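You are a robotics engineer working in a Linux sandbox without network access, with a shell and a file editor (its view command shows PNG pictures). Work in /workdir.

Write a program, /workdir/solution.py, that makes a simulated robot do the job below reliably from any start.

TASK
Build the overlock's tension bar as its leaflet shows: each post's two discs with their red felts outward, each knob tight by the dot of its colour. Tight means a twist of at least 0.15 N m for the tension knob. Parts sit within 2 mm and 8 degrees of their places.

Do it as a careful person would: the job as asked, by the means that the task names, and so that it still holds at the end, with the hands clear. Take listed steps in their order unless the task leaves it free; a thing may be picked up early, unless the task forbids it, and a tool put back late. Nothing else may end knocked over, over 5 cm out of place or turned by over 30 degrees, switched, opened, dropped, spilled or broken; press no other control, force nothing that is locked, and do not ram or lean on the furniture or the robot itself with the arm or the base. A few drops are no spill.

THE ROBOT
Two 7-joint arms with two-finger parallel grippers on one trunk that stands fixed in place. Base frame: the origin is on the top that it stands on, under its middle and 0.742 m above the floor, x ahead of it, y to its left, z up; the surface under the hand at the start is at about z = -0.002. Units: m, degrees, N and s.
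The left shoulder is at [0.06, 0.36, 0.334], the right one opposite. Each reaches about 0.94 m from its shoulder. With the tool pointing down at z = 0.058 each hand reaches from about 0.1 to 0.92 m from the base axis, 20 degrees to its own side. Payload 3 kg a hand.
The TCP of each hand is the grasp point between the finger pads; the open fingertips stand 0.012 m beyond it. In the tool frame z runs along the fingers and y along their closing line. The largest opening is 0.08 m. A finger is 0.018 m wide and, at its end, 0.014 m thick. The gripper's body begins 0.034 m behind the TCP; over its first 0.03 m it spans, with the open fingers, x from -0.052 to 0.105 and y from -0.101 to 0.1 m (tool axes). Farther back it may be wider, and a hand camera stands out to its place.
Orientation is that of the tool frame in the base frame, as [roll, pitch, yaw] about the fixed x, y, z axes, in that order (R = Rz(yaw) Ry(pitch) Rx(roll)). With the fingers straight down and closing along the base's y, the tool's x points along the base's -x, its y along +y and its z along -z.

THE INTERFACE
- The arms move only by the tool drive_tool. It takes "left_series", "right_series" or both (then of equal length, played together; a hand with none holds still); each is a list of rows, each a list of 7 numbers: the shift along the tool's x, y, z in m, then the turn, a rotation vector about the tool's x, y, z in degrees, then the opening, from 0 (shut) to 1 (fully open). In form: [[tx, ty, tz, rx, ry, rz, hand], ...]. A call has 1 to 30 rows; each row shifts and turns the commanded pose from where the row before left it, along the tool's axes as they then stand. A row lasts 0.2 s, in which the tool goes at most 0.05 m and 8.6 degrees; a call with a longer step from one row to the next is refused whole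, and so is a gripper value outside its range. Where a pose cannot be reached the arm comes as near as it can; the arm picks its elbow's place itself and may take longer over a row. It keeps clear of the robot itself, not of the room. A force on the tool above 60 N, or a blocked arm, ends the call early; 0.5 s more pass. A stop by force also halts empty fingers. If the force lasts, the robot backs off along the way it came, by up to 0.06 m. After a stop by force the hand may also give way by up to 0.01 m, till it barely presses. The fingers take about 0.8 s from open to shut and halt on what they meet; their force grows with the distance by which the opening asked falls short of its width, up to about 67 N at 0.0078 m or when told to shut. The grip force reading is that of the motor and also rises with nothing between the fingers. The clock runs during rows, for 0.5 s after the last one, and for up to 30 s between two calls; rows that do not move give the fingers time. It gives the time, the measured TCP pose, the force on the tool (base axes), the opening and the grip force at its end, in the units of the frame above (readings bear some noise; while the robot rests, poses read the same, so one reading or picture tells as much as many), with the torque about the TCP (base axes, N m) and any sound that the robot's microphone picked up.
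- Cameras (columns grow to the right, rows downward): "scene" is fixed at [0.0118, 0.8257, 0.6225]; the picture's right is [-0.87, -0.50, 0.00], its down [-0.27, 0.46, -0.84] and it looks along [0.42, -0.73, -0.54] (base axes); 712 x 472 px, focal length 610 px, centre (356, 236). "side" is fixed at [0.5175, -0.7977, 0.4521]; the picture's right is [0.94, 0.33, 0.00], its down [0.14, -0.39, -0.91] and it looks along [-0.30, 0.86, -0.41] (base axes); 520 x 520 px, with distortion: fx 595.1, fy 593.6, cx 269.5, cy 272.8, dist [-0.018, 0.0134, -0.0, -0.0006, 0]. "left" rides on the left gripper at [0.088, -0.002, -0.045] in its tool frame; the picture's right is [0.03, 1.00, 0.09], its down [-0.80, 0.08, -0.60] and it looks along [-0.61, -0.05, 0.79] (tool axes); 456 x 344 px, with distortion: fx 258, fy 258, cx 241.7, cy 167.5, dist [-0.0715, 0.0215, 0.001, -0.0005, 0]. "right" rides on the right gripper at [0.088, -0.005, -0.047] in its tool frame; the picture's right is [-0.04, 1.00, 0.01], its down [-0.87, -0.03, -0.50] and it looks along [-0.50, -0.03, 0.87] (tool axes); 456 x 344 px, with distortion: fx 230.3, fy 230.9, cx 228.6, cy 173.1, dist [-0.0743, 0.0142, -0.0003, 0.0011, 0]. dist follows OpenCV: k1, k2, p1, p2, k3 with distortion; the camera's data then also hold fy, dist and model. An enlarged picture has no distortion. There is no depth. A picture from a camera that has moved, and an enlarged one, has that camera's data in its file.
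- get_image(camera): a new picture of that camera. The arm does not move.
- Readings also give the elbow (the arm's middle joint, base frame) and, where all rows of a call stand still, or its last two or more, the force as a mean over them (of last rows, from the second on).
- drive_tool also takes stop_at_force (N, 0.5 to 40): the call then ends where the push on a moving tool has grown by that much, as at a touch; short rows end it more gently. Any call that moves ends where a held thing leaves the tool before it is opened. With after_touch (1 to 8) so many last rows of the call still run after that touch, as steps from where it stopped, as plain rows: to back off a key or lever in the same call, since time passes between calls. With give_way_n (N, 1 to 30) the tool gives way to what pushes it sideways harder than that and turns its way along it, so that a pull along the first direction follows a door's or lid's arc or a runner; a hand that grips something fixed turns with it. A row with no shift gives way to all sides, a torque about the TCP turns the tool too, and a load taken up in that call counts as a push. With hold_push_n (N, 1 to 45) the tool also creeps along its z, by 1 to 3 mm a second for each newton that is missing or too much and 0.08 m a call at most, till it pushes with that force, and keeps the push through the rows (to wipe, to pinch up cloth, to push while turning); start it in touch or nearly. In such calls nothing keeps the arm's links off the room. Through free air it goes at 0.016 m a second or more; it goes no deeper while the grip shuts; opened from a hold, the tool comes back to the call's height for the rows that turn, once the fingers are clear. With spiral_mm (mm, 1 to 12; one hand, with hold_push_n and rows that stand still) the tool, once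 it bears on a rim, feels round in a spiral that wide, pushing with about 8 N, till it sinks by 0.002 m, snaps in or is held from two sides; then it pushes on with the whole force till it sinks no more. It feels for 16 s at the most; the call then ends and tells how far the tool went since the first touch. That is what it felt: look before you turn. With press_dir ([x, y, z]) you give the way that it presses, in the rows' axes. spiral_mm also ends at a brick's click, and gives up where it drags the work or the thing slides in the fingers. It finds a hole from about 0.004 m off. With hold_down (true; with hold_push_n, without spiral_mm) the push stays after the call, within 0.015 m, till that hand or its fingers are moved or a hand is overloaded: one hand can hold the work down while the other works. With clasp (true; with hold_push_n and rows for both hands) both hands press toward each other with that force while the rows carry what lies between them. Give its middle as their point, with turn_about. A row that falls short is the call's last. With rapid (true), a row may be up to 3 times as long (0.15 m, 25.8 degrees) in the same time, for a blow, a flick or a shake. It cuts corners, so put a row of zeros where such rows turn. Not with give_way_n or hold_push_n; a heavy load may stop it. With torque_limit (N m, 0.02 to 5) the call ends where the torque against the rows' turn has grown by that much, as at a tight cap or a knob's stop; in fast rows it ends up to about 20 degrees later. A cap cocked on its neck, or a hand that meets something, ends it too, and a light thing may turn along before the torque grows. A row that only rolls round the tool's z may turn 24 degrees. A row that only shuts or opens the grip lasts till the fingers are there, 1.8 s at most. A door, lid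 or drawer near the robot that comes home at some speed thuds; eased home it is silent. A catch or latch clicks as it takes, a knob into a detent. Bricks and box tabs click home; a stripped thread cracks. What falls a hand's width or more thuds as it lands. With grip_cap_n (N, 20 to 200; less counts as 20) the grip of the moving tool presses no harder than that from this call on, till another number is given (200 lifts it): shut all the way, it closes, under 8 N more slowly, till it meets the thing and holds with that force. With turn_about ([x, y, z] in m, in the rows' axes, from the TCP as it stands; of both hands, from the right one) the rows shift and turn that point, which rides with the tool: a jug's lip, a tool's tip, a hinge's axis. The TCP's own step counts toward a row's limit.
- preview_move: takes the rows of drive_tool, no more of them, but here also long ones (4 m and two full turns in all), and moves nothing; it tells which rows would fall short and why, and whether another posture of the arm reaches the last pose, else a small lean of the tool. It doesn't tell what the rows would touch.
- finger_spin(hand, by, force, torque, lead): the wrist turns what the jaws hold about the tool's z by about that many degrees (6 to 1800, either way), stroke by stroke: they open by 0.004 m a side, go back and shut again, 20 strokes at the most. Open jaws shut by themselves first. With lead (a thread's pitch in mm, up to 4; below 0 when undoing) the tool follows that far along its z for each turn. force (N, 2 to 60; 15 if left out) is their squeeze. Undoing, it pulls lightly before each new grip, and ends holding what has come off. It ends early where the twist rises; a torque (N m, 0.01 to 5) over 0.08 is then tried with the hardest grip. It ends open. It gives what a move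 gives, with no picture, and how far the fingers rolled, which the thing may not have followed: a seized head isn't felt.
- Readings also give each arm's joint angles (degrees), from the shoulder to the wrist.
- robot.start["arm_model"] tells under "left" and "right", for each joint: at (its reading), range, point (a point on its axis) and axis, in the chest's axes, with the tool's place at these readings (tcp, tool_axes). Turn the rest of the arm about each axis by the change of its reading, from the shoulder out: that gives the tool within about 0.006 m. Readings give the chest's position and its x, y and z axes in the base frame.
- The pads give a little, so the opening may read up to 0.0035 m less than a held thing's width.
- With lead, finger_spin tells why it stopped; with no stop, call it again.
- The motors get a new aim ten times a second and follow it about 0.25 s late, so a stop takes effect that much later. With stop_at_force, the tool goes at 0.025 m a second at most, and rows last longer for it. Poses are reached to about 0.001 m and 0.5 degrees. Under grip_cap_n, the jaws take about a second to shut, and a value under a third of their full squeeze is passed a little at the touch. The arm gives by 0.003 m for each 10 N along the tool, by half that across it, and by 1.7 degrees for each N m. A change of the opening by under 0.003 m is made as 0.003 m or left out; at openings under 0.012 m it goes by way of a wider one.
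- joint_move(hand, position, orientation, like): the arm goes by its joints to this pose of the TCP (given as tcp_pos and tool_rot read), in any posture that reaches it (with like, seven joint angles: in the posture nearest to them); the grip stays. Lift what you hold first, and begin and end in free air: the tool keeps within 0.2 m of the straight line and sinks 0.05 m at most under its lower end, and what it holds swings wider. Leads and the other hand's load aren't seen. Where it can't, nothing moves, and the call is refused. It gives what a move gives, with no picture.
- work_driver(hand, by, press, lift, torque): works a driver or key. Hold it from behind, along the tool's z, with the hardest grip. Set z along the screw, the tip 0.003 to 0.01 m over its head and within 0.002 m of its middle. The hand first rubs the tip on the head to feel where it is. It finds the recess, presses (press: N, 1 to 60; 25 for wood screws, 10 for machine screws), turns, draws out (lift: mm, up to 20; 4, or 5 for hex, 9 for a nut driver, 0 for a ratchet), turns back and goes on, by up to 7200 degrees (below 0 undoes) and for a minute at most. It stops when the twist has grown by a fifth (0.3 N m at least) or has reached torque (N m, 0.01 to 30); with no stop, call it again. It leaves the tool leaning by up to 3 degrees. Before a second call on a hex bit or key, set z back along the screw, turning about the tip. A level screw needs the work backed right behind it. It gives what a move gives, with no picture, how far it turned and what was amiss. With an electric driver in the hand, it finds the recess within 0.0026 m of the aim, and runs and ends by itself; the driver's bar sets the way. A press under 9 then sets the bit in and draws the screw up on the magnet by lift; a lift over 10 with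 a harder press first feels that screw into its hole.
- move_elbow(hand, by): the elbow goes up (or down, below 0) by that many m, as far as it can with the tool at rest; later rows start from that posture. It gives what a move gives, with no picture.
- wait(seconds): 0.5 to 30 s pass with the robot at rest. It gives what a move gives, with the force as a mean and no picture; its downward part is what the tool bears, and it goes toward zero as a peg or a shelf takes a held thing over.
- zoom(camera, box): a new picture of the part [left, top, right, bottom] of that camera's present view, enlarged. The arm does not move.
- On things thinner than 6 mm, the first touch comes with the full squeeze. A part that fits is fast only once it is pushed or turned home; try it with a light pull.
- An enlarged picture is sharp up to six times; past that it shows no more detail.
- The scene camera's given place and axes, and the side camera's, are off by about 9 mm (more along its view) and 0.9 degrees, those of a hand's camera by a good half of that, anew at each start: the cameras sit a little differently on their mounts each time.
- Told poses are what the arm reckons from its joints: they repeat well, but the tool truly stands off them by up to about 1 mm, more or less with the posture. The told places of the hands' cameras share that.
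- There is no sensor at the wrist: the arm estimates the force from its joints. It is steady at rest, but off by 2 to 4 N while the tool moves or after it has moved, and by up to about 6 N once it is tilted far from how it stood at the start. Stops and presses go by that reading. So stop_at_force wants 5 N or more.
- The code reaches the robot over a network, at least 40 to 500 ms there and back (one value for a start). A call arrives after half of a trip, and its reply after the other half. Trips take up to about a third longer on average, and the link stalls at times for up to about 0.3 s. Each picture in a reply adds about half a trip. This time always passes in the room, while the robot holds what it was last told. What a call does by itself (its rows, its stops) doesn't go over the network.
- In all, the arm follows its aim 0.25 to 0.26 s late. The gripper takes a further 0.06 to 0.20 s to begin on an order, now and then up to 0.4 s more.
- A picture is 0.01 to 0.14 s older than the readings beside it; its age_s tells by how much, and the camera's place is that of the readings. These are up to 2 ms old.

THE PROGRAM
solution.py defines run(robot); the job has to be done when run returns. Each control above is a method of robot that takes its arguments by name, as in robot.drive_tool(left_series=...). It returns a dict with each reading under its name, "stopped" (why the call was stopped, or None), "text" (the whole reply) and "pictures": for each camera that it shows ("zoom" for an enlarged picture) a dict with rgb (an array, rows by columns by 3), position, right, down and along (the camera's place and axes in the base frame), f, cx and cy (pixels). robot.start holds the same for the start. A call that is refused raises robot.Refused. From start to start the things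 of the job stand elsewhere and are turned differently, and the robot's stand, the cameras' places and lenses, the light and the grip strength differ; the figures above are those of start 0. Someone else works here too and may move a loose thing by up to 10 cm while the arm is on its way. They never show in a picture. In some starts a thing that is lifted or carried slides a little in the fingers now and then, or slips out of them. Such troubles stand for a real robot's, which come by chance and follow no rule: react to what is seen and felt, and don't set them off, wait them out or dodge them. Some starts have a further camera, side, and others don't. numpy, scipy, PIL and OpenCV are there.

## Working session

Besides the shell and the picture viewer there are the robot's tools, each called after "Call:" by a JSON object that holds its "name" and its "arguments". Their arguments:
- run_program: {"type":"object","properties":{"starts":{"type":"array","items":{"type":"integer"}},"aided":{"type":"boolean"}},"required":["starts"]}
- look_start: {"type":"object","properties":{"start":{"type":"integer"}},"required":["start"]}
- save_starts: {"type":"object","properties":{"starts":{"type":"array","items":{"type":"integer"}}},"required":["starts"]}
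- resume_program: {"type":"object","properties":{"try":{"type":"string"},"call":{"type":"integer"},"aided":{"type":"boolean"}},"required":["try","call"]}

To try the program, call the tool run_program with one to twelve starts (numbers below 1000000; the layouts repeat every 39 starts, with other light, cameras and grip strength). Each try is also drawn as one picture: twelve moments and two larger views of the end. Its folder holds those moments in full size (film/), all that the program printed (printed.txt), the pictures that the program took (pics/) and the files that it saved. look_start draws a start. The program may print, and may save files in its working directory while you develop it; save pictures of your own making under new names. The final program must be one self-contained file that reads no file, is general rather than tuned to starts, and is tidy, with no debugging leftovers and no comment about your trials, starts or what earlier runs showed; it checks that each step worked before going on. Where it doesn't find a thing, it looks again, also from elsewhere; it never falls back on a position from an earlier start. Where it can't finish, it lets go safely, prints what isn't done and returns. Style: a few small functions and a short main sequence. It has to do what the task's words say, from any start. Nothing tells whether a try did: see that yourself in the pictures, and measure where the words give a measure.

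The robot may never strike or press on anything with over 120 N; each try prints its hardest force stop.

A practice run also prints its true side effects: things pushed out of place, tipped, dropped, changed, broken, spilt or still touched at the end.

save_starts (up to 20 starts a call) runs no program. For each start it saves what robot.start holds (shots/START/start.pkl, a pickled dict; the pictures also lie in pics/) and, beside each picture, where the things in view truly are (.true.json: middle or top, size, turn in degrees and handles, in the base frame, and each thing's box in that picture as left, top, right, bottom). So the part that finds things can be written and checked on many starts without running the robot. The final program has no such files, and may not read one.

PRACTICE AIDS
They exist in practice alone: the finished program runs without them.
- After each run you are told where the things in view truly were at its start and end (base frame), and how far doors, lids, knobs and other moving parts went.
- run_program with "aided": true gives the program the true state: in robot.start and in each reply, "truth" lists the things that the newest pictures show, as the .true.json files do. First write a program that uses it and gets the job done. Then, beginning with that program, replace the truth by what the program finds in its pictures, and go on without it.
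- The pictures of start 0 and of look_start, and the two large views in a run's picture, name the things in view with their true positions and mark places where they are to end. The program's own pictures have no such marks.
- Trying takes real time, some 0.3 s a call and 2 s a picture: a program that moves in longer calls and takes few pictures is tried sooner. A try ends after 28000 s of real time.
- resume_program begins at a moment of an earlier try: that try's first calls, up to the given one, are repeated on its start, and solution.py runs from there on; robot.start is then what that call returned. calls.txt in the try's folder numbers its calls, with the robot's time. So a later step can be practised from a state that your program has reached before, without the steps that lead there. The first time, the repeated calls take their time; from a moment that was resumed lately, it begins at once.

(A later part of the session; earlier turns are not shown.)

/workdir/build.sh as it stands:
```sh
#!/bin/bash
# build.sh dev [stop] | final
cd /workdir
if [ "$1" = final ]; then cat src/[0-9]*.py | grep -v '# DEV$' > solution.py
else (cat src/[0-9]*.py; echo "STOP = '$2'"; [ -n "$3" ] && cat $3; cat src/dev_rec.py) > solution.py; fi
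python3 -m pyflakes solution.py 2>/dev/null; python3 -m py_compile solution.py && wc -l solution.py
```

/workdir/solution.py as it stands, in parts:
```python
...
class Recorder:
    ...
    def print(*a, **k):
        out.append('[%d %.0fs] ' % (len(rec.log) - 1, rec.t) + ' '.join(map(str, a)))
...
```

```bash
cd /workdir && cat src/60_survey.py src/30_shapes.py
```

```text
# ---------------------------------------------------------------- getting to know the work place

STRIPS = (0.08, 0.24, 0.40)
COARSE_TO_FINE = (3, 2, 1, 0.6, 0.4, 0.35)


def lookout(arm, x, y, ahead=5):
    """The tool's pose in which its camera is high over this place and looks down, and so many degrees ahead."""
    axis = arm.camera[:3, 2]
    tool = pose(hanging(0, np.degrees(np.arctan2(-axis[0], axis[2])) - ahead))
    return shifted(tool, [x, y, 0.37] - apply(tool, arm.camera[:3, 3]))


def sight_bar(bench):
    """The bar's pose as the arm in use sees it from where it is, with the views; None if it doesn't see it."""
    arm = bench.arm
    rough = find_bar(arm.overview(), BAR_TOP)
    if rough is None:
        return None
    views = [arm.look(apply(rough, middle), 0.03) for middle in (DOTS + POSTS) / 2]
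    placed, score = fit(bench.bar_shape, rough, views, [3, 3, 3, 1, 1, 1], reaches=COARSE_TO_FINE)
    print("  bar seen", arm.side, fmt(placed), "%.2f" % score)  # DEV
    return (placed, views) if score > 0.4 else None


def seek_bar(bench):
    arm = bench.arm
    for x, y in [(0.3, 0.08), (0.25, 0), (0.33, -0.1), (0.27, 0.2)]:
        goal = lookout(arm, x, y * arm.sign)
        arm.go(*(route(bench, arm, goal) if bench.leaflets else [goal]))
        sight = sight_bar(bench)
        if sight:
            return sight
    raise Trouble("the bar is not to be seen")


def levelled(placed):
    return pose(turn(UP * bearing_of(placed[:, 0])), placed[:3, 3])


def solve_camera(arm, sights):
    """The camera's pose in the hand that makes the sights of the bar agree; the first, far one counts less."""
    marks, first = np.r_[DOTS, POSTS], levelled(sights[0][0])
    seen = [(views[0].tool, apply(inverse(views[0].pose) @ placed, marks)) for placed, views in sights]

    def errors(change):
        camera, bar = nudged(arm.mount, change[:6]), nudged(first, [*change[6:9], 0, 0, change[9]])
        gaps = np.array([apply(tool @ camera, points) - apply(bar, marks) for tool, points in seen]) / MM
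        return np.r_[0.3 * gaps[0].ravel(), gaps[1:].ravel(), change[:3] / 20, change[3:6] / 1.5]

    return nudged(arm.mount, optimize.least_squares(errors, np.zeros(10)).x[:6])


def align_with_fingers(arm):
    """Settles the camera's height and roll in the hand, which the sights of the bar leave loose."""
    views = [arm.look(apply(arm.pose, [0.009, side * (arm.gap / 2 + 0.005), 0.008]), 0.014) for side in (-1, 1)]
    tool = views[0].tool
    placed, score = best(fit(FingersShape(), shifted(tool, UP * dz * MM), views, [0.5, 0.5, 2, 0.01, 0.01, 0.01]) for dz in range(-5, 6))
    print("  fingers", fmt(inverse(tool) @ placed), "%.2f" % score)  # DEV
    if score > 0.6:
        arm.camera = inverse(placed) @ tool @ arm.camera


def calibrate(bench):
    """Finds the bar, and from several sights of it how the camera of the arm in use truly sits and what it sees as white."""
    arm = bench.arm
    sights = [seek_bar(bench)]
    rough = sights[0][0]
    for twist in (45, 125, -35):
        rotation = hanging(arm.middle_heading(rough, False) + twist * arm.sign)
        arm.go(pose(rotation, rough[:3, 3] + UP * 0.16))
        sights += filter(None, [sight_bar(bench)])
    require(len(sights) > 2, "the bar is not to be seen from close by")
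    placed, views = sights[-1]
    seen = inverse(views[0].pose) @ placed
    arm.camera = solve_camera(arm, sights)
    align_with_fingers(arm)
    bench.bar = bench.home = levelled(views[0].pose @ seen)
    arm.white = np.median([colour_at(view, bench.bar @ pose(place=dot), [11], percent=65) for view, dot in zip(views, DOTS)], 0)
    print("CAL", arm.side, (inverse(arm.mount) @ arm.camera)[:3, 3] * 1000, turn_of(inverse(arm.mount) @ arm.camera), fmt(views[0].pose @ seen), arm.white)  # DEV
    bench.robot.keep(arm.side, (arm.camera, arm.white))  # DEV


def look_down(bench, x, y):
    """Brings the nearer arm's camera high over a place, with the fingers out of its way; returns that arm."""
    arm = bench.arms[0 if y > 0 else 1]
    use(bench, arm)
    arm.opening = FULL_GAP
    arm.go(*route(bench, arm, lookout(arm, x, y)))
    return arm


def scan(bench, x, y, width=0.095, least=0.42):
    """Looks down from a place, and lists anew the loose parts on the strip of table that runs under it."""
    arm = look_down(bench, x, y)
    view, (normal, offset) = arm.overview(), bench.leaflets
    places = spots(view, bench.table + 0.02, [9, 13], least)
    places = places[(abs(places[:, 1] - y) < width) & (places @ normal > offset + 5 * MM)]
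    places = places[length(places[:, None] - apply(bench.bar, DOTS)).min(1) > 4 * MM]
    known = bench.parts
    bench.parts = [part for part in known if abs(part.place[1] - y) > width - 0.01 or not view.sees(part.place[None])[0]]
    for place in places[:24]:
        part = identify(arm.look(place, 0.028), view.on_level(view.project(place), bench.table + 0.014))
        if part and bench.is_loose(part.place):
            print("    spot", part.kind, name(part), fmt(part.pose), "%.2f" % part.score, check(bench, part))  # DEV
            part.kind = next((twin.kind for twin in part.twins(known) if twin.kind.endswith(part.kind)), part.kind)
            twins = part.twins(bench.parts)
            bench.parts = [other for other in bench.parts if other not in twins] + [max(twins + [part], key=lambda twin: twin.score)]


def survey(bench):
    """Clears the view, and lets each arm find the bar, the leaflets and the parts on its side."""
    for arm in bench.arms:
        arm.opening = FULL_GAP
        arm.go(raised(arm.aim, arm.rest[2, 3]), arm.rest)
    views = []
    for arm in bench.arms:
        use(bench, arm)
        for y in STRIPS[::-1]:
            arm.go(lookout(arm, 0.3, y * arm.sign, ahead=35))
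            views.append(arm.overview())
        calibrate(bench)
        bench.leaflets = find_leaflets(views, bench.table)
        require(bench.leaflets, "the leaflets are not to be seen")
        print("LEAF", bench.leaflets)  # DEV
        for y in STRIPS:
            scan(bench, 0.3, y * arm.sign)


def find(bench, kind, shape):
    """The loose part that suits best; where none is known for sure, it looks again, first nearby and then from other places."""
    def doubt(part):
        unlike = (part.shape is not shape) + (part.kind != kind) / 3
        return unlike + bench.attempts(part.place) / 3 + np.interp(part.score, [0.6, 0.75, 1], [2, 0.125, 0])

    def candidates():
        return [part for part in bench.parts if kind.endswith(part.kind)]

    strips = sorted([*STRIPS, *np.negative(STRIPS)], key=lambda y: abs(y - bench.arm.place[1]))
    scans = [(0.3, y) for y in strips] + [(x, y * stretch, 0.2, 0.3) for x, stretch in ((0.25, 0.7), (0.35, 1.15)) for y in strips]
    for count, where in enumerate(scans):
        if any(doubt(part) < (1 if count < len(strips) else 2) for part in candidates()):
            break
        scan(bench, *where)
    require(candidates(), f"no {kind} is to be seen")
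    return min(candidates(), key=doubt)


# ---------------------------------------------------------------- the shapes of the things (sizes in mm)

class Round:
    """A part that is round about its z axis: its profile (z, radius), its circular edges (radius, z, play),
    and the least score at which a fit counts as a sight of it."""

    def __init__(self, profile, rings, least, flank_play=None):
        self.profile, self.rings, self.least, self.flank_play = np.array(profile, float), np.array(rings), least, flank_play
        self.radius, self.half = self.profile[:, 1].max() * MM, self.profile[-1, 0] * MM
        circles = [ring(radius, z, int(20 + 3.7 * radius)) for radius, z, _ in rings]
        self.edges = np.concatenate(circles)
        self.play = np.repeat([play for *_, play in rings], [len(circle) for circle in circles])

    @cached_property
    def flipped(self):
        other = Round(self.profile[::-1] * [-1, 1], self.rings * [1, -1, 1], self.least, self.flank_play)
        other.flipped = self
        return other

    def silhouette(self, eye):
        """Where the line of sight grazes a cylinder's flank, or a dome."""
        if self.flank_play:
            side, end = unit(np.cross(eye, UP)) * self.radius / MM, UP * (self.half / MM - 1)
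            count = int(9 * length(unit(eye)[:2]) ** 2)
            return np.concatenate([line(side - end, side + end, count), line(-side - end, end - side, count)])
        circle = ring(1, 0, 70)
        pick = (abs(eye[2]) * self.profile[:, 1] - np.sign(eye[2]) * np.outer(circle[:, 0] @ eye, self.profile[:, 0])).argmax(1)
        z, radius = self.profile[pick].T
        return (circle * radius[:, None, None] + UP * z[:, None, None])[radius * MM < self.radius]

    def outline(self, view, placed):
        """The edges that a view can see, in the part's frame, and the play of each point."""
        eye = apply(inverse(placed), view.eye) / MM
        points = self.edges[:, :1]
        toward = points + unit(eye - points) * np.array([[0.4], [1], [2], [4], [8]])
        free = np.all(length(toward[..., :2]) > np.interp(toward[..., 2], *self.profile.T, 0, 0), 1)
        grazed = self.silhouette(eye)
        edges = np.concatenate([self.edges[free], grazed]) * MM
        play = np.r_[self.play[free], [self.flank_play or 0.1] * len(grazed)]
        seen = view.sees(apply(placed, edges[:, 0]))
        return edges[seen], play[seen]


FELT_UP = Round([(-2, 7.5), (-1.5, 10), (-0.35, 12), (0.9, 13.4), (2, 13.4)],
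                [(11.47, 2.05, 0.15), (4.43, 2.1, 0.15), (3.27, 2, 0.15), (13.43, 2, 0.15), (13.43, 0.9, 0.2), (3.27, -2.08, 0.06)], 0.56)
DOME_UP = FELT_UP.flipped
SPRING = Round([(-8, 8.9), (8, 8.9)],
               [(radius, z * end, play) for end in (-1, 1) for radius, z, play in [(8.95, 8, 0.1), (3.24, 8, 0.1), (8.95, 6, 0.2)]], 0.58, 0.7)
KNOB = Round([(-9, 13.1), (9, 13.1)], [(7.45, 9.5, 0.15), (13.15, 9, 0.4), (13.15, -8.8, 0.4), (3.3, -9, 0.3)], 0.66, 0.4)

COLOURS = ("yellow", "red", "green", "blue")
POSTS = np.array([[x, 0, 38.3] for x in (-93, -31, 31, 93)]) * MM
FEET = POSTS * [1, 1, 0]
DOTS = FEET - [0, 27 * MM, 0]
BLOCK = np.array([[-128, -43, -30], [128, 35, -2]]) * MM
BAR_TOP, BOSS, BOARD = 22 * MM, 8 * MM, 8 * MM


class BarShape:
    """The bar's dots and the ends of its posts; its frame lies on its top, midway between the posts."""

    def __init__(self):
        self.stacks = np.full(4, BOSS)

    def outline(self, view, placed):
        eye = apply(inverse(placed), view.eye) / MM
        dots = np.concatenate([ring(7.87, 0, 40, dot / MM) for dot in DOTS])
        for foot, stack in zip(FEET / MM, self.stacks / MM):
            sight = dots[:, :1] + (eye - dots[:, :1]) * np.linspace(8, stack, 8)[:, None] / eye[2]
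            dots = dots[length((sight - foot)[..., :2]).min(1) > 14]
        pieces = [dots]
        for top, stack in zip(POSTS / MM, self.stacks / MM):
            if stack < top[2]:
                side = unit(np.cross(eye - top, UP)) * 2.95
                pieces += [ring(2.0, top[2], 24, top)] + [line(top + s - 2 * UP, top + s - 6 * UP, 6) for s in (side, -side)]
        edges = np.concatenate(pieces) * MM
        seen = view.sees(apply(placed, edges[:, 0]))
        return edges[seen], np.full(seen.sum(), 0.08)


class FingersShape:
    """Two edges of each finger's pad, in the tool's frame."""

    def outline(self, view, placed):
        y = view.gap / MM / 2
        pad = np.concatenate([line([8.58, y + 9.47, 0.9], [8.58, y + 9.47, 7.9], 12), line([8.58, y + 1.5, 9.92], [8.58, y + 8, 9.92], 12)])
        edges = np.concatenate([pad, pad * [1, -1, 1]]) * MM
        seen = view.shows(view.project(apply(placed, edges[:, 0])))
        return edges[seen], np.full(seen.sum(), 0.08)
```

```bash
cd /workdir && ./build.sh final && grep -n -i -E "DEV|STOP\b|truth|open\(|pickle" solution.py; cp solution.py tmp/final_v3.py; rm -rf tmp/src_058; cp -r src tmp/src_058; python3 -c "print([s%39 for s in range(1041,1053)])"; ls runs | grep -o "start[0-9]*" | sort -u | sed 's/start//' | sort -n | tail -5; df -h /workdir | tail -1
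```

```text
1490 solution.py
[27, 28, 29, 30, 31, 32, 33, 34, 35, 36, 37, 38]
168
169
171
173
175
/dev/vda        252G   17G   65G  21% /
```

Call:
{"name": "run_program", "arguments": {"starts": [1041,1042,1043,1044,1045,1046,1047,1048,1049,1050,1051,1052]}}

```text
start 1041: the program ran to its end; ended at 1488 s after 767 calls; force stops 0; side effects: none; picture: runs/058_start1041/film.png
truly, at the start (base frame, m): tension bar middle [0.259, 0.016, 0.027], turned -177.0 degrees; tension disc middle [0.293, 0.38, 0.016], turned 81.0 degrees; tension disc middle [0.383, 0.377, 0.016], turned -71.0 degrees; needle spring middle [0.271, -0.195, 0.013], turned 154.0 degrees; tension disc middle [0.382, 0.325, 0.016], turned 100.0 degrees; tension disc middle [0.292, 0.327, 0.016], turned 92.0 degrees; needle spring middle [0.439, -0.133, 0.005], turned -52.0 degrees; tension disc middle [0.292, 0.275, 0.016], turned 80.0 degrees; tension disc middle [0.381, 0.273, 0.016], turned 80.0 degrees; looper spring middle [0.258, -0.356, 0.005], turned -107.0 degrees; tension disc middle [0.38, 0.221, 0.016], turned 84.0 degrees; tension disc middle [0.29, 0.223, 0.016], turned 112.0 degrees; looper spring middle [0.338, -0.209, 0.013], turned -132.0 degrees; tension knob middle [0.445, -0.229, 0.014], turned 23.0 degrees; tension knob middle [0.369, -0.136, 0.012], turned 71.0 degrees; tension knob middle [0.441, -0.343, 0.014], turned 144.0 degrees
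truly, at the end (base frame, m): tension bar middle [0.257, 0.009, 0.027], turned -176.0 degrees; tension disc middle [0.289, 0.008, 0.029], turned -141.0 degrees; tension disc middle [0.165, 0.0, 0.033], turned 116.0 degrees; needle spring middle [0.35, 0.012, 0.043], turned -172.0 degrees; tension disc middle [0.165, 0.0, 0.029], turned 27.0 degrees; tension disc middle [0.227, 0.004, 0.033], turned 66.0 degrees; needle spring middle [0.288, 0.008, 0.043], turned 53.0 degrees; tension disc middle [0.35, 0.012, 0.029], turned 54.0 degrees; tension disc middle [0.288, 0.009, 0.033], turned 27.0 degrees; looper spring middle [0.165, 0.0, 0.043], turned -163.0 degrees; tension disc middle [0.227, 0.004, 0.029], turned 87.0 degrees; tension disc middle [0.35, 0.012, 0.033], turned 84.0 degrees; looper spring middle [0.227, 0.004, 0.043], turned -173.0 degrees; tension knob middle [0.35, 0.012, 0.06], turned -141.0 degrees; tension knob middle [0.288, 0.008, 0.06], turned 173.0 degrees; tension knob middle [0.226, 0.004, 0.06], turned -32.0 degrees
the black spring on the red post: it is no longer where it was

start 1042: the program ran to its end; ended at 1466 s after 700 calls; force stops 0; side effects: none; picture: runs/058_start1042/film.png
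truly, at the start (base frame, m): tension bar middle [0.299, 0.033, 0.024], turned 111.0 degrees; tension disc middle [0.341, -0.198, 0.013], turned -84.0 degrees; tension disc middle [0.43, -0.197, 0.013], turned 83.0 degrees; needle spring middle [0.238, 0.328, 0.01], turned -171.0 degrees; tension disc middle [0.431, -0.249, 0.013], turned 95.0 degrees; tension disc middle [0.341, -0.25, 0.013], turned 72.0 degrees; needle spring middle [0.398, 0.244, 0.01], turned 142.0 degrees; tension disc middle [0.341, -0.302, 0.013], turned -78.0 degrees; tension disc middle [0.431, -0.301, 0.013], turned -93.0 degrees; looper spring middle [0.249, 0.411, 0.01], turned 89.0 degrees; tension disc middle [0.432, -0.354, 0.013], turned 85.0 degrees; tension disc middle [0.342, -0.354, 0.013], turned -72.0 degrees; looper spring middle [0.378, 0.331, 0.01], turned 39.0 degrees; tension knob middle [0.293, 0.325, 0.011], turned 163.0 degrees; tension knob middle [0.331, 0.272, 0.011], turned 13.0 degrees; tension knob middle [0.343, 0.407, 0.011], turned 165.0 degrees
truly, at the end (base frame, m): tension bar middle [0.296, 0.032, 0.024], turned 111.0 degrees; tension disc middle [0.326, -0.056, 0.026], turned -137.0 degrees; tension disc middle [0.26, 0.118, 0.03], turned -151.0 degrees; needle spring middle [0.326, -0.056, 0.039], turned 59.0 degrees; tension disc middle [0.304, 0.002, 0.026], turned 56.0 degrees; tension disc middle [0.305, 0.002, 0.03], turned 17.0 degrees; needle spring middle [0.305, 0.002, 0.039], turned 43.0 degrees; tension disc middle [0.26, 0.118, 0.026], turned -101.0 degrees; tension disc middle [0.282, 0.06, 0.03], turned -135.0 degrees; looper spring middle [0.261, 0.117, 0.04], turned 108.0 degrees; tension disc middle [0.282, 0.06, 0.026], turned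 61.0 degrees; tension disc middle [0.327, -0.056, 0.03], turned -111.0 degrees; looper spring middle [0.282, 0.06, 0.04], turned -119.0 degrees; tension knob middle [0.327, -0.056, 0.057], turned 152.0 degrees; tension knob middle [0.305, 0.002, 0.057], turned 20.0 degrees; tension knob middle [0.283, 0.06, 0.057], turned -127.0 degrees

start 1043: the program ran to its end; ended at 1429 s after 705 calls; force stops 0; side effects: none; picture: runs/058_start1043/film.png
truly, at the start (base frame, m): tension bar middle [0.257, 0.045, 0.03], turned 2.0 degrees; tension disc middle [0.34, -0.22, 0.019], turned -73.0 degrees; tension disc middle [0.43, -0.228, 0.019], turned 81.0 degrees; needle spring middle [0.239, 0.191, 0.016], turned -118.0 degrees; tension disc middle [0.425, -0.28, 0.019], turned -77.0 degrees; tension disc middle [0.336, -0.272, 0.019], turned 69.0 degrees; needle spring middle [0.329, -0.175, 0.008], turned 82.0 degrees; tension disc middle [0.331, -0.324, 0.019], turned 79.0 degrees; tension disc middle [0.42, -0.332, 0.019], turned -84.0 degrees; looper spring middle [0.376, 0.35, 0.016], turned -40.0 degrees; tension disc middle [0.415, -0.384, 0.019], turned -97.0 degrees; tension disc middle [0.326, -0.375, 0.019], turned -105.0 degrees; looper spring middle [0.287, 0.266, 0.016], turned 101.0 degrees; tension knob middle [0.359, 0.214, 0.017], turned 41.0 degrees; tension knob middle [0.406, -0.181, 0.009], turned 42.0 degrees; tension knob middle [0.35, 0.283, 0.017], turned -123.0 degrees
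truly, at the end (base frame, m): tension bar middle [0.261, 0.039, 0.03], turned 2.0 degrees; tension disc middle [0.168, 0.039, 0.031], turned -88.0 degrees; tension disc middle [0.292, 0.043, 0.035], turned 113.0 degrees; needle spring middle [0.23, 0.042, 0.045], turned -151.0 degrees; tension disc middle [0.292, 0.043, 0.031], turned -46.0 degrees; tension disc middle [0.23, 0.042, 0.035], turned 84.0 degrees; needle spring middle [0.168, 0.039, 0.045], turned 70.0 degrees; tension disc middle [0.229, 0.041, 0.031], turned 115.0 degrees; tension disc middle [0.354, 0.046, 0.035], turned -40.0 degrees; looper spring middle [0.292, 0.044, 0.045], turned -84.0 degrees; tension disc middle [0.354, 0.046, 0.031], turned -52.0 degrees; tension disc middle [0.168, 0.039, 0.035], turned 124.0 degrees; looper spring middle [0.354, 0.045, 0.045], turned 83.0 degrees; tension knob middle [0.168, 0.039, 0.063], turned 86.0 degrees; tension knob middle [0.23, 0.041, 0.063], turned 142.0 degrees; tension knob middle [0.292, 0.043, 0.063], turned -49.0 degrees

start 1044: the program ran to its end; ended at 1727 s after 749 calls; force stops 0; side effects: none; picture: runs/058_start1044/film.png
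truly, at the start (base frame, m): tension bar middle [0.242, 0.028, 0.022], turned -106.0 degrees; tension disc middle [0.251, 0.39, 0.011], turned 84.0 degrees; tension disc middle [0.339, 0.371, 0.011], turned 89.0 degrees; needle spring middle [0.204, -0.236, 0.0], turned -139.0 degrees; tension disc middle [0.328, 0.32, 0.011], turned 80.0 degrees; tension disc middle [0.24, 0.339, 0.011], turned -88.0 degrees; needle spring middle [0.366, -0.363, 0.008], turned -155.0 degrees; tension disc middle [0.229, 0.288, 0.011], turned -116.0 degrees; tension disc middle [0.317, 0.269, 0.011], turned -94.0 degrees; looper spring middle [0.22, -0.296, 0.008], turned 138.0 degrees; tension disc middle [0.306, 0.218, 0.011], turned 77.0 degrees; tension disc middle [0.218, 0.237, 0.011], turned 66.0 degrees; looper spring middle [0.245, -0.255, 0.008], turned -7.0 degrees; tension knob middle [0.332, -0.334, 0.009], turned -18.0 degrees; tension knob middle [0.307, -0.176, 0.009], turned 28.0 degrees; tension knob middle [0.37, -0.279, 0.009], turned -44.0 degrees
truly, at the end (base frame, m): tension bar middle [0.241, 0.031, 0.022], turned -107.0 degrees; tension disc middle [0.216, -0.058, 0.023], turned 44.0 degrees; tension disc middle [0.253, 0.06, 0.027], turned -92.0 degrees; needle spring middle [0.253, 0.06, 0.037], turned -173.0 degrees; tension disc middle [0.234, 0.001, 0.023], turned 124.0 degrees; tension disc middle [0.217, -0.058, 0.027], turned -86.0 degrees; needle spring middle [0.271, 0.119, 0.037], turned -129.0 degrees; tension disc middle [0.252, 0.06, 0.023], turned -87.0 degrees; tension disc middle [0.271, 0.12, 0.027], turned -51.0 degrees; looper spring middle [0.234, 0.001, 0.037], turned 95.0 degrees; tension disc middle [0.271, 0.119, 0.023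], turned 139.0 degrees; tension disc middle [0.234, 0.001, 0.027], turned 95.0 degrees; looper spring middle [0.216, -0.058, 0.037], turned -70.0 degrees; tension knob middle [0.271, 0.119, 0.055], turned 46.0 degrees; tension knob middle [0.253, 0.06, 0.055], turned -159.0 degrees; tension knob middle [0.234, 0.001, 0.055], turned 172.0 degrees

start 1045: the program ran to its end; ended at 1524 s after 777 calls; force stops 0; side effects: none; picture: runs/058_start1045/film.png
truly, at the start (base frame, m): tension bar middle [0.254, -0.046, 0.027], turned 5.0 degrees; tension disc middle [0.346, 0.386, 0.016], turned 55.0 degrees; tension disc middle [0.435, 0.37, 0.016], turned 95.0 degrees; needle spring middle [0.392, -0.376, 0.013], turned -38.0 degrees; tension disc middle [0.426, 0.318, 0.016], turned 88.0 degrees; tension disc middle [0.337, 0.335, 0.016], turned -94.0 degrees; needle spring middle [0.231, -0.319, 0.013], turned 127.0 degrees; tension disc middle [0.328, 0.283, 0.016], turned -101.0 degrees; tension disc middle [0.416, 0.267, 0.016], turned 61.0 degrees; looper spring middle [0.411, -0.236, 0.013], turned -46.0 degrees; tension disc middle [0.407, 0.216, 0.016], turned 71.0 degrees; tension disc middle [0.318, 0.232, 0.016], turned 87.0 degrees; looper spring middle [0.288, -0.304, 0.013], turned -103.0 degrees; tension knob middle [0.343, -0.319, 0.015], turned 36.0 degrees; tension knob middle [0.371, -0.235, 0.015], turned 172.0 degrees; tension knob middle [0.415, -0.194, 0.015], turned 32.0 degrees
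truly, at the end (base frame, m): tension bar middle [0.253, -0.027, 0.027], turned 3.0 degrees; tension disc middle [0.222, -0.025, 0.029], turned 128.0 degrees; tension disc middle [0.346, -0.019, 0.033], turned 158.0 degrees; needle spring middle [0.222, -0.026, 0.043], turned 38.0 degrees; tension disc middle [0.284, -0.022, 0.029], turned 46.0 degrees; tension disc middle [0.222, -0.026, 0.033], turned -121.0 degrees; needle spring middle [0.16, -0.029, 0.043], turned -113.0 degrees; tension disc middle [0.16, -0.028, 0.029], turned -79.0 degrees; tension disc middle [0.285, -0.023, 0.033], turned 24.0 degrees; looper spring middle [0.284, -0.023, 0.043], turned 25.0 degrees; tension disc middle [0.346, -0.019, 0.029], turned 43.0 degrees; tension disc middle [0.16, -0.028, 0.033], turned 101.0 degrees; looper spring middle [0.346, -0.019, 0.043], turned -85.0 degrees; tension knob middle [0.16, -0.028, 0.06], turned 176.0 degrees; tension knob middle [0.222, -0.025, 0.06], turned -94.0 degrees; tension knob middle [0.284, -0.023, 0.06], turned -137.0 degrees
the upper disc on the blue post: the left arm stopped: stopped in row 14 (left hand): the held thing left the tool; the commanded pose is now the measured one
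the white spring on the blue post: it is no longer where it was
the red knob on the red post: the bar is no longer where it was

start 1046: the program ran to its end; ended at 1441 s after 730 calls; force stops 0; side effects: none; picture: runs/058_start1046/film.png
truly, at the start (base frame, m): tension bar middle [0.324, -0.012, 0.028], turned -162.0 degrees; tension disc middle [0.301, 0.307, 0.017], turned 103.0 degrees; tension disc middle [0.391, 0.309, 0.017], turned -105.0 degrees; needle spring middle [0.462, -0.375, 0.014], turned -158.0 degrees; tension disc middle [0.392, 0.256, 0.017], turned -99.0 degrees; tension disc middle [0.302, 0.255, 0.017], turned 111.0 degrees; needle spring middle [0.334, -0.431, 0.006], turned -83.0 degrees; tension disc middle [0.303, 0.203, 0.017], turned -87.0 degrees; tension disc middle [0.393, 0.205, 0.017], turned -96.0 degrees; looper spring middle [0.278, -0.432, 0.007], turned -5.0 degrees; tension disc middle [0.394, 0.153, 0.017], turned -108.0 degrees; tension disc middle [0.304, 0.15, 0.017], turned -81.0 degrees; looper spring middle [0.272, -0.234, 0.014], turned -30.0 degrees; tension knob middle [0.394, -0.345, 0.016], turned -167.0 degrees; tension knob middle [0.461, -0.228, 0.016], turned 5.0 degrees; tension knob middle [0.41, -0.441, 0.008], turned -48.0 degrees
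truly, at the end (base frame, m): tension bar middle [0.322, -0.002, 0.028], turned -163.0 degrees; tension disc middle [0.411, 0.023, 0.03], turned 86.0 degrees; tension disc middle [0.293, -0.014, 0.034], turned -118.0 degrees; needle spring middle [0.412, 0.023, 0.044], turned -51.0 degrees; tension disc middle [0.352, 0.004, 0.03], turned -112.0 degrees; tension disc middle [0.412, 0.022, 0.034], turned 98.0 degrees; needle spring middle [0.352, 0.005, 0.044], turned -156.0 degrees; tension disc middle [0.234, -0.032, 0.03], turned -87.0 degrees; tension disc middle [0.234, -0.032, 0.034], turned -95.0 degrees; looper spring middle [0.234, -0.032, 0.044], turned -50.0 degrees; tension disc middle [0.293, -0.014, 0.03], turned -97.0 degrees; tension disc middle [0.352, 0.005, 0.034], turned -80.0 degrees; looper spring middle [0.293, -0.014, 0.044], turned 16.0 degrees; tension knob middle [0.412, 0.022, 0.061], turned -24.0 degrees; tension knob middle [0.353, 0.004, 0.061], turned -158.0 degrees; tension knob middle [0.293, -0.013, 0.061], turned 119.0 degrees
the white spring on the blue post: it lies differently
the white spring on the blue post: it had to be stood upright first

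start 1047: the program ran to its end; ended at 1358 s after 681 calls; force stops 0; side effects: none; picture: runs/058_start1047/film.png
truly, at the start (base frame, m): tension bar middle [0.273, -0.013, 0.025], turned 38.0 degrees; tension disc middle [0.364, -0.211, 0.013], turned -98.0 degrees; tension disc middle [0.454, -0.203, 0.013], turned -94.0 degrees; needle spring middle [0.524, -0.25, 0.002], turned 169.0 degrees; tension disc middle [0.459, -0.254, 0.013], turned -76.0 degrees; tension disc middle [0.369, -0.263, 0.013], turned 109.0 degrees; needle spring middle [0.317, -0.181, 0.002], turned -22.0 degrees; tension disc middle [0.374, -0.315, 0.013], turned -77.0 degrees; tension disc middle [0.463, -0.306, 0.013], turned 77.0 degrees; looper spring middle [0.219, 0.201, 0.01], turned -6.0 degrees; tension disc middle [0.468, -0.357, 0.013], turned 82.0 degrees; tension disc middle [0.379, -0.366, 0.013], turned 84.0 degrees; looper spring middle [0.21, 0.278, 0.01], turned 109.0 degrees; tension knob middle [0.379, 0.377, 0.012], turned 114.0 degrees; tension knob middle [0.321, 0.256, 0.012], turned 72.0 degrees; tension knob middle [0.296, 0.212, 0.012], turned 96.0 degrees
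truly, at the end (base frame, m): tension bar middle [0.27, -0.009, 0.025], turned 35.0 degrees; tension disc middle [0.191, -0.06, 0.026], turned -46.0 degrees; tension disc middle [0.345, 0.046, 0.03], turned -33.0 degrees; needle spring middle [0.243, -0.024, 0.04], turned -80.0 degrees; tension disc middle [0.294, 0.01, 0.026], turned -12.0 degrees; tension disc middle [0.192, -0.06, 0.03], turned 158.0 degrees; needle spring middle [0.192, -0.059, 0.04], turned 27.0 degrees; tension disc middle [0.243, -0.024, 0.026], turned -12.0 degrees; tension disc middle [0.294, 0.011, 0.03], turned 147.0 degrees; looper spring middle [0.294, 0.011, 0.04], turned -1.0 degrees; tension disc middle [0.345, 0.045, 0.026], turned 161.0 degrees; tension disc middle [0.243, -0.024, 0.03], turned 163.0 degrees; looper spring middle [0.345, 0.046, 0.04], turned 83.0 degrees; tension knob middle [0.192, -0.06, 0.058], turned 171.0 degrees; tension knob middle [0.243, -0.024, 0.058], turned 179.0 degrees; tension knob middle [0.294, 0.011, 0.058], turned -131.0 degrees

start 1048: the program ran to its end; ended at 2604 s after 1269 calls; force stops 0; side effects: none; picture: runs/058_start1048/film.png
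truly, at the start (base frame, m): tension bar middle [0.266, 0.107, 0.022], turned -62.0 degrees; tension disc middle [0.168, 0.479, 0.011], turned 96.0 degrees; tension disc middle [0.256, 0.495, 0.011], turned -84.0 degrees; needle spring middle [0.266, -0.061, 0.0], turned 9.0 degrees; tension disc middle [0.266, 0.444, 0.011], turned -70.0 degrees; tension disc middle [0.177, 0.427, 0.011], turned -66.0 degrees; needle spring middle [0.418, -0.182, 0.008], turned -120.0 degrees; tension disc middle [0.187, 0.376, 0.011], turned 103.0 degrees; tension disc middle [0.275, 0.393, 0.011], turned 87.0 degrees; looper spring middle [0.305, -0.265, 0.0], turned 167.0 degrees; tension disc middle [0.285, 0.342, 0.011], turned 93.0 degrees; tension disc middle [0.197, 0.325, 0.011], turned -73.0 degrees; looper spring middle [0.504, -0.232, 0.0], turned 13.0 degrees; tension knob middle [0.36, -0.162, 0.009], turned -108.0 degrees; tension knob middle [0.461, -0.14, 0.009], turned 117.0 degrees; tension knob middle [0.453, -0.243, 0.006], turned 159.0 degrees
truly, at the end (base frame, m): tension bar middle [0.27, 0.104, 0.022], turned -64.0 degrees; tension disc middle [0.314, 0.022, 0.024], turned 78.0 degrees; tension disc middle [0.314, 0.022, 0.028], turned -29.0 degrees; needle spring middle [0.259, 0.133, 0.038], turned 138.0 degrees; tension disc middle [0.232, 0.189, 0.024], turned -13.0 degrees; tension disc middle [0.259, 0.133, 0.028], turned 124.0 degrees; needle spring middle [0.232, 0.189, 0.038], turned 7.0 degrees; tension disc middle [0.286, 0.078, 0.024], turned 114.0 degrees; tension disc middle [0.232, 0.189, 0.028], turned -129.0 degrees; looper spring middle [0.286, 0.077, 0.038], turned 134.0 degrees; tension disc middle [0.259, 0.133, 0.024],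 turned -32.0 degrees; tension disc middle [0.286, 0.078, 0.028], turned 146.0 degrees; looper spring middle [0.314, 0.022, 0.038], turned -10.0 degrees; tension knob middle [0.232, 0.189, 0.055], turned 110.0 degrees; tension knob middle [0.259, 0.133, 0.055], turned -157.0 degrees; tension knob middle [0.286, 0.078, 0.055], turned -142.0 degrees
the black spring on the red post: it had to be stood upright first
the black spring on the red post: it lies differently
the black spring on the red post: it had to be stood upright first
the black spring on the red post: it had to be stood upright first
the black spring on the red post: it lies differently
the black spring on the red post: it lies differently
the black spring on the red post: it had to be stood upright first
the black spring on the red post: it lies differently
the white spring on the blue post: it had to be stood upright first
the white spring on the blue post: it lies differently
the white spring on the blue post: it had to be stood upright first

start 1049: the program ran to its end; ended at 1802 s after 821 calls; force stops 0; side effects: none; picture: runs/058_start1049/film.png
truly, at the start (base frame, m): tension bar middle [0.31, 0.015, 0.024], turned -96.0 degrees; tension disc middle [0.343, 0.413, 0.012], turned 86.0 degrees; tension disc middle [0.432, 0.422, 0.012], turned -77.0 degrees; needle spring middle [0.316, -0.238, 0.009], turned -1.0 degrees; tension disc middle [0.438, 0.371, 0.012], turned 78.0 degrees; tension disc middle [0.349, 0.36, 0.012], turned -87.0 degrees; needle spring middle [0.494, -0.3, 0.009], turned -89.0 degrees; tension disc middle [0.354, 0.309, 0.012], turned -85.0 degrees; tension disc middle [0.443, 0.319, 0.012], turned 113.0 degrees; looper spring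 middle [0.341, -0.225, 0.009], turned -81.0 degrees; tension disc middle [0.449, 0.267, 0.012], turned 91.0 degrees; tension disc middle [0.359, 0.258, 0.012], turned 102.0 degrees; looper spring middle [0.337, -0.348, 0.009], turned -144.0 degrees; tension knob middle [0.391, -0.305, 0.011], turned -121.0 degrees; tension knob middle [0.447, -0.213, 0.011], turned 90.0 degrees; tension knob middle [0.427, -0.32, 0.011], turned 176.0 degrees
truly, at the end (base frame, m): tension bar middle [0.318, 0.023, 0.024], turned -98.0 degrees; tension disc middle [0.325, 0.053, 0.025], turned -146.0 degrees; tension disc middle [0.317, -0.008, 0.029], turned 126.0 degrees; needle spring middle [0.325, 0.053, 0.039], turned 126.0 degrees; tension disc middle [0.317, -0.009, 0.025], turned -67.0 degrees; tension disc middle [0.333, 0.114, 0.029], turned 104.0 degrees; needle spring middle [0.332, 0.114, 0.039], turned 65.0 degrees; tension disc middle [0.333, 0.115, 0.025], turned -20.0 degrees; tension disc middle [0.309, -0.069, 0.029], turned 59.0 degrees; looper spring middle [0.309, -0.069, 0.039], turned -165.0 degrees; tension disc middle [0.309, -0.069, 0.025], turned -35.0 degrees; tension disc middle [0.325, 0.053, 0.029], turned 153.0 degrees; looper spring middle [0.317, -0.008, 0.039], turned 150.0 degrees; tension knob middle [0.333, 0.115, 0.056], turned 124.0 degrees; tension knob middle [0.325, 0.053, 0.056], turned -53.0 degrees; tension knob middle [0.317, -0.008, 0.056], turned 27.0 degrees
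the upper disc on the blue post: the left arm stopped: stopped in row 13 (left hand): the held thing left the tool; the commanded pose is now the measured one
the black spring on the red post: this is a white spring

start 1050: the program ran to its end; ended at 4043 s after 3841 calls; force stops 0; side effects: none; picture: runs/058_start1050/film.png
truly, at the start (base frame, m): tension bar middle [0.387, 0.083, 0.024], turned 117.0 degrees; tension disc middle [0.216, 0.407, 0.013], turned 91.0 degrees; tension disc middle [0.306, 0.413, 0.013], turned 99.0 degrees; needle spring middle [0.354, -0.097, 0.002], turned 164.0 degrees; tension disc middle [0.309, 0.361, 0.013], turned 93.0 degrees; tension disc middle [0.22, 0.355, 0.013], turned 94.0 degrees; needle spring middle [0.38, -0.194, 0.01], turned -55.0 degrees; tension disc middle [0.224, 0.303, 0.013], turned 86.0 degrees; tension disc middle [0.314, 0.31, 0.013], turned -68.0 degrees; looper spring middle [0.499, -0.129, 0.002], turned 169.0 degrees; tension disc middle [0.318, 0.258, 0.013], turned -91.0 degrees; tension disc middle [0.228, 0.251, 0.013], turned -104.0 degrees; looper spring middle [0.309, -0.151, 0.01], turned 16.0 degrees; tension knob middle [0.42, -0.261, 0.012], turned -104.0 degrees; tension knob middle [0.406, -0.096, 0.004], turned -38.0 degrees; tension knob middle [0.444, -0.299, 0.012], turned 13.0 degrees
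truly, at the end (base frame, m): tension bar middle [0.386, 0.083, 0.024], turned 117.0 degrees; tension disc middle [0.369, 0.109, 0.026], turned 94.0 degrees; tension disc middle [0.341, 0.164, 0.026], turned 4.0 degrees; needle spring middle [0.397, 0.054, 0.04], turned 160.0 degrees; tension disc middle [0.342, 0.164, 0.03], turned 94.0 degrees; tension disc middle [0.369, 0.109, 0.03], turned 139.0 degrees; needle spring middle [0.425, -0.002, 0.04], turned -103.0 degrees; tension disc middle [0.397, 0.053, 0.026], turned -42.0 degrees; tension disc middle [0.397, 0.054, 0.03], turned -162.0 degrees; looper spring middle [0.342, 0.164, 0.04], turned -177.0 degrees; tension disc middle [0.425, -0.001, 0.026], turned 160.0 degrees; tension disc middle [0.425, -0.002, 0.03], turned 140.0 degrees; looper spring middle [0.369, 0.109, 0.04], turned -39.0 degrees; tension knob middle [0.425, -0.002, 0.057], turned -72.0 degrees; tension knob middle [0.397, 0.053, 0.057], turned 9.0 degrees; tension knob middle [0.369, 0.109, 0.057], turned 73.0 degrees
the lower disc on the green post: the right arm stopped: stopped in row 14 (right hand): the held thing left the tool; the commanded pose is now the measured one
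the lower disc on the blue post: no hand can get there
the upper disc on the blue post: the fingers did not close on it
the upper disc on the blue post: no hand can get there
the upper disc on the blue post: no hand can get there
the upper disc on the blue post: it is no longer where it was
the upper disc on the blue post: no hand can get there
the upper disc on the blue post: it is no longer where it was
the upper disc on the blue post: it is no longer where it was
the upper disc on the blue post: no hand can get there
the upper disc on the blue post: it lies differently

start 1051: the program ran to its end; ended at 1547 s after 826 calls; force stops 0; side effects: none; picture: runs/058_start1051/film.png
truly, at the start (base frame, m): tension bar middle [0.334, 0.054, 0.021], turned 180.0 degrees; tension disc middle [0.302, 0.38, 0.01], turned 96.0 degrees; tension disc middle [0.392, 0.378, 0.01], turned -100.0 degrees; needle spring middle [0.291, -0.374, 0.007], turned 104.0 degrees; tension disc middle [0.391, 0.326, 0.01], turned 83.0 degrees; tension disc middle [0.301, 0.328, 0.01], turned -91.0 degrees; needle spring middle [0.332, -0.281, 0.007], turned 112.0 degrees; tension disc middle [0.3, 0.276, 0.01], turned -111.0 degrees; tension disc middle [0.39, 0.274, 0.01], turned -92.0 degrees; looper spring middle [0.28, -0.127, -0.001], turned -68.0 degrees; tension disc middle [0.388, 0.223, 0.01], turned 95.0 degrees; tension disc middle [0.298, 0.224, 0.01], turned -107.0 degrees; looper spring middle [0.343, -0.184, 0.007], turned -87.0 degrees; tension knob middle [0.39, -0.379, 0.008], turned -116.0 degrees; tension knob middle [0.398, -0.31, 0.008], turned 124.0 degrees; tension knob middle [0.394, -0.236, 0.008], turned 117.0 degrees
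truly, at the end (base frame, m): tension bar middle [0.332, 0.052, 0.021], turned -180.0 degrees; tension disc middle [0.425, 0.049, 0.023], turned -128.0 degrees; tension disc middle [0.302, 0.049, 0.027], turned -158.0 degrees; needle spring middle [0.426, 0.049, 0.037], turned 134.0 degrees; tension disc middle [0.364, 0.049, 0.023], turned 38.0 degrees; tension disc middle [0.239, 0.049, 0.023], turned -157.0 degrees; needle spring middle [0.364, 0.049, 0.037], turned 112.0 degrees; tension disc middle [0.239, 0.049, 0.027], turned -67.0 degrees; tension disc middle [0.364, 0.048, 0.027], turned -113.0 degrees; looper spring middle [0.239, 0.049, 0.037], turned -53.0 degrees; tension disc middle [0.302, 0.048, 0.023], turned 68.0 degrees; tension disc middle [0.425, 0.049, 0.027], turned -137.0 degrees; looper spring middle [0.302, 0.049, 0.037], turned -67.0 degrees; tension knob middle [0.425, 0.049, 0.054], turned 20.0 degrees; tension knob middle [0.363, 0.049, 0.054], turned -118.0 degrees; tension knob middle [0.301, 0.049, 0.054], turned -112.0 degrees
the lower disc on the yellow post: the right arm stopped: stopped in row 7 (right hand): the held thing left the tool; the commanded pose is now the measured one
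the black spring on the yellow post: it lies differently
the black spring on the red post: this is a white spring
the black spring on the red post: this is a white spring

start 1052: the program ran to its end; ended at 1613 s after 691 calls; force stops 0; side effects: none; picture: runs/058_start1052/film.png
truly, at the start (base frame, m): tension bar middle [0.316, 0.027, 0.029], turned -2.0 degrees; tension disc middle [0.399, 0.336, 0.018], turned -131.0 degrees; tension disc middle [0.482, 0.299, 0.018], turned -113.0 degrees; needle spring middle [0.323, -0.269, 0.015], turned -120.0 degrees; tension disc middle [0.46, 0.252, 0.018], turned 61.0 degrees; tension disc middle [0.378, 0.288, 0.018], turned -121.0 degrees; needle spring middle [0.326, -0.222, 0.015], turned -78.0 degrees; tension disc middle [0.357, 0.241, 0.018], turned -95.0 degrees; tension disc middle [0.439, 0.204, 0.018], turned 73.0 degrees; looper spring middle [0.412, -0.268, 0.015], turned 88.0 degrees; tension disc middle [0.418, 0.157, 0.018], turned -112.0 degrees; tension disc middle [0.336, 0.194, 0.018], turned 85.0 degrees; looper spring middle [0.209, -0.297, 0.007], turned 82.0 degrees; tension knob middle [0.357, -0.313, 0.016], turned -37.0 degrees; tension knob middle [0.38, -0.254, 0.016], turned -79.0 degrees; tension knob middle [0.373, -0.215, 0.016], turned 107.0 degrees
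truly, at the end (base frame, m): tension bar middle [0.314, 0.026, 0.029], turned -2.0 degrees; tension disc middle [0.284, 0.031, 0.031], turned -160.0 degrees; tension disc middle [0.408, 0.025, 0.035], turned -146.0 degrees; needle spring middle [0.283, 0.03, 0.045], turned -109.0 degrees; tension disc middle [0.346, 0.028, 0.031], turned 26.0 degrees; tension disc middle [0.284, 0.03, 0.035], turned -155.0 degrees; needle spring middle [0.222, 0.033, 0.045], turned -51.0 degrees; tension disc middle [0.222, 0.033, 0.031], turned -113.0 degrees; tension disc middle [0.346, 0.028, 0.035], turned 40.0 degrees; looper spring middle [0.408, 0.025, 0.045], turned -169.0 degrees; tension disc middle [0.407, 0.026, 0.031], turned -128.0 degrees; tension disc middle [0.222, 0.033, 0.035], turned 66.0 degrees; looper spring middle [0.346, 0.029, 0.045], turned -37.0 degrees; tension knob middle [0.222, 0.032, 0.062], turned 68.0 degrees; tension knob middle [0.284, 0.03, 0.062], turned -24.0 degrees; tension knob middle [0.346, 0.028, 0.062], turned -152.0 degrees
the black spring on the red post: it lies differently
```

```bash
cd /workdir && python3 tools/ends.py 058; cat tools/ends.py; ls runs/058_start1050; tail -5 runs/058_start1050/calls.txt | cut -c1-300
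```

```text
import glob,json,sys
sys.path.insert(0,'/workdir/tools')
from dev import *
ims=[]
for d in sorted(glob.glob('runs/%s*'%sys.argv[1])):
    fs=sorted(glob.glob(d+'/pics/*zoom*.png'),key=lambda f:int(f.split('/')[-1].split('_')[0]))
    a=cv2.resize(cv2.imread(fs[-1]),(200,150))
    f=cv2.imread(d+'/film.png')[600:1000,18:620]
    hsv=cv2.cvtColor(f,cv2.COLOR_BGR2HSV)
    b=cv2.resize(f[100:310,150:430],(200,150),interpolation=cv2.INTER_AREA)
    ims.append(bgr(np.hstack([a,b])[...,::-1],d.split('start')[1]))
mont(ims,'tmp/a.png',4)
calls.txt
film
film.png
pics
printed.txt
solution.py
3831 4030.9 s drive_tool
3832 4033.9 s drive_tool
3833 4035.4 s drive_tool
3834 4037.0 s drive_tool
3835 4043.2 s drive_tool
```

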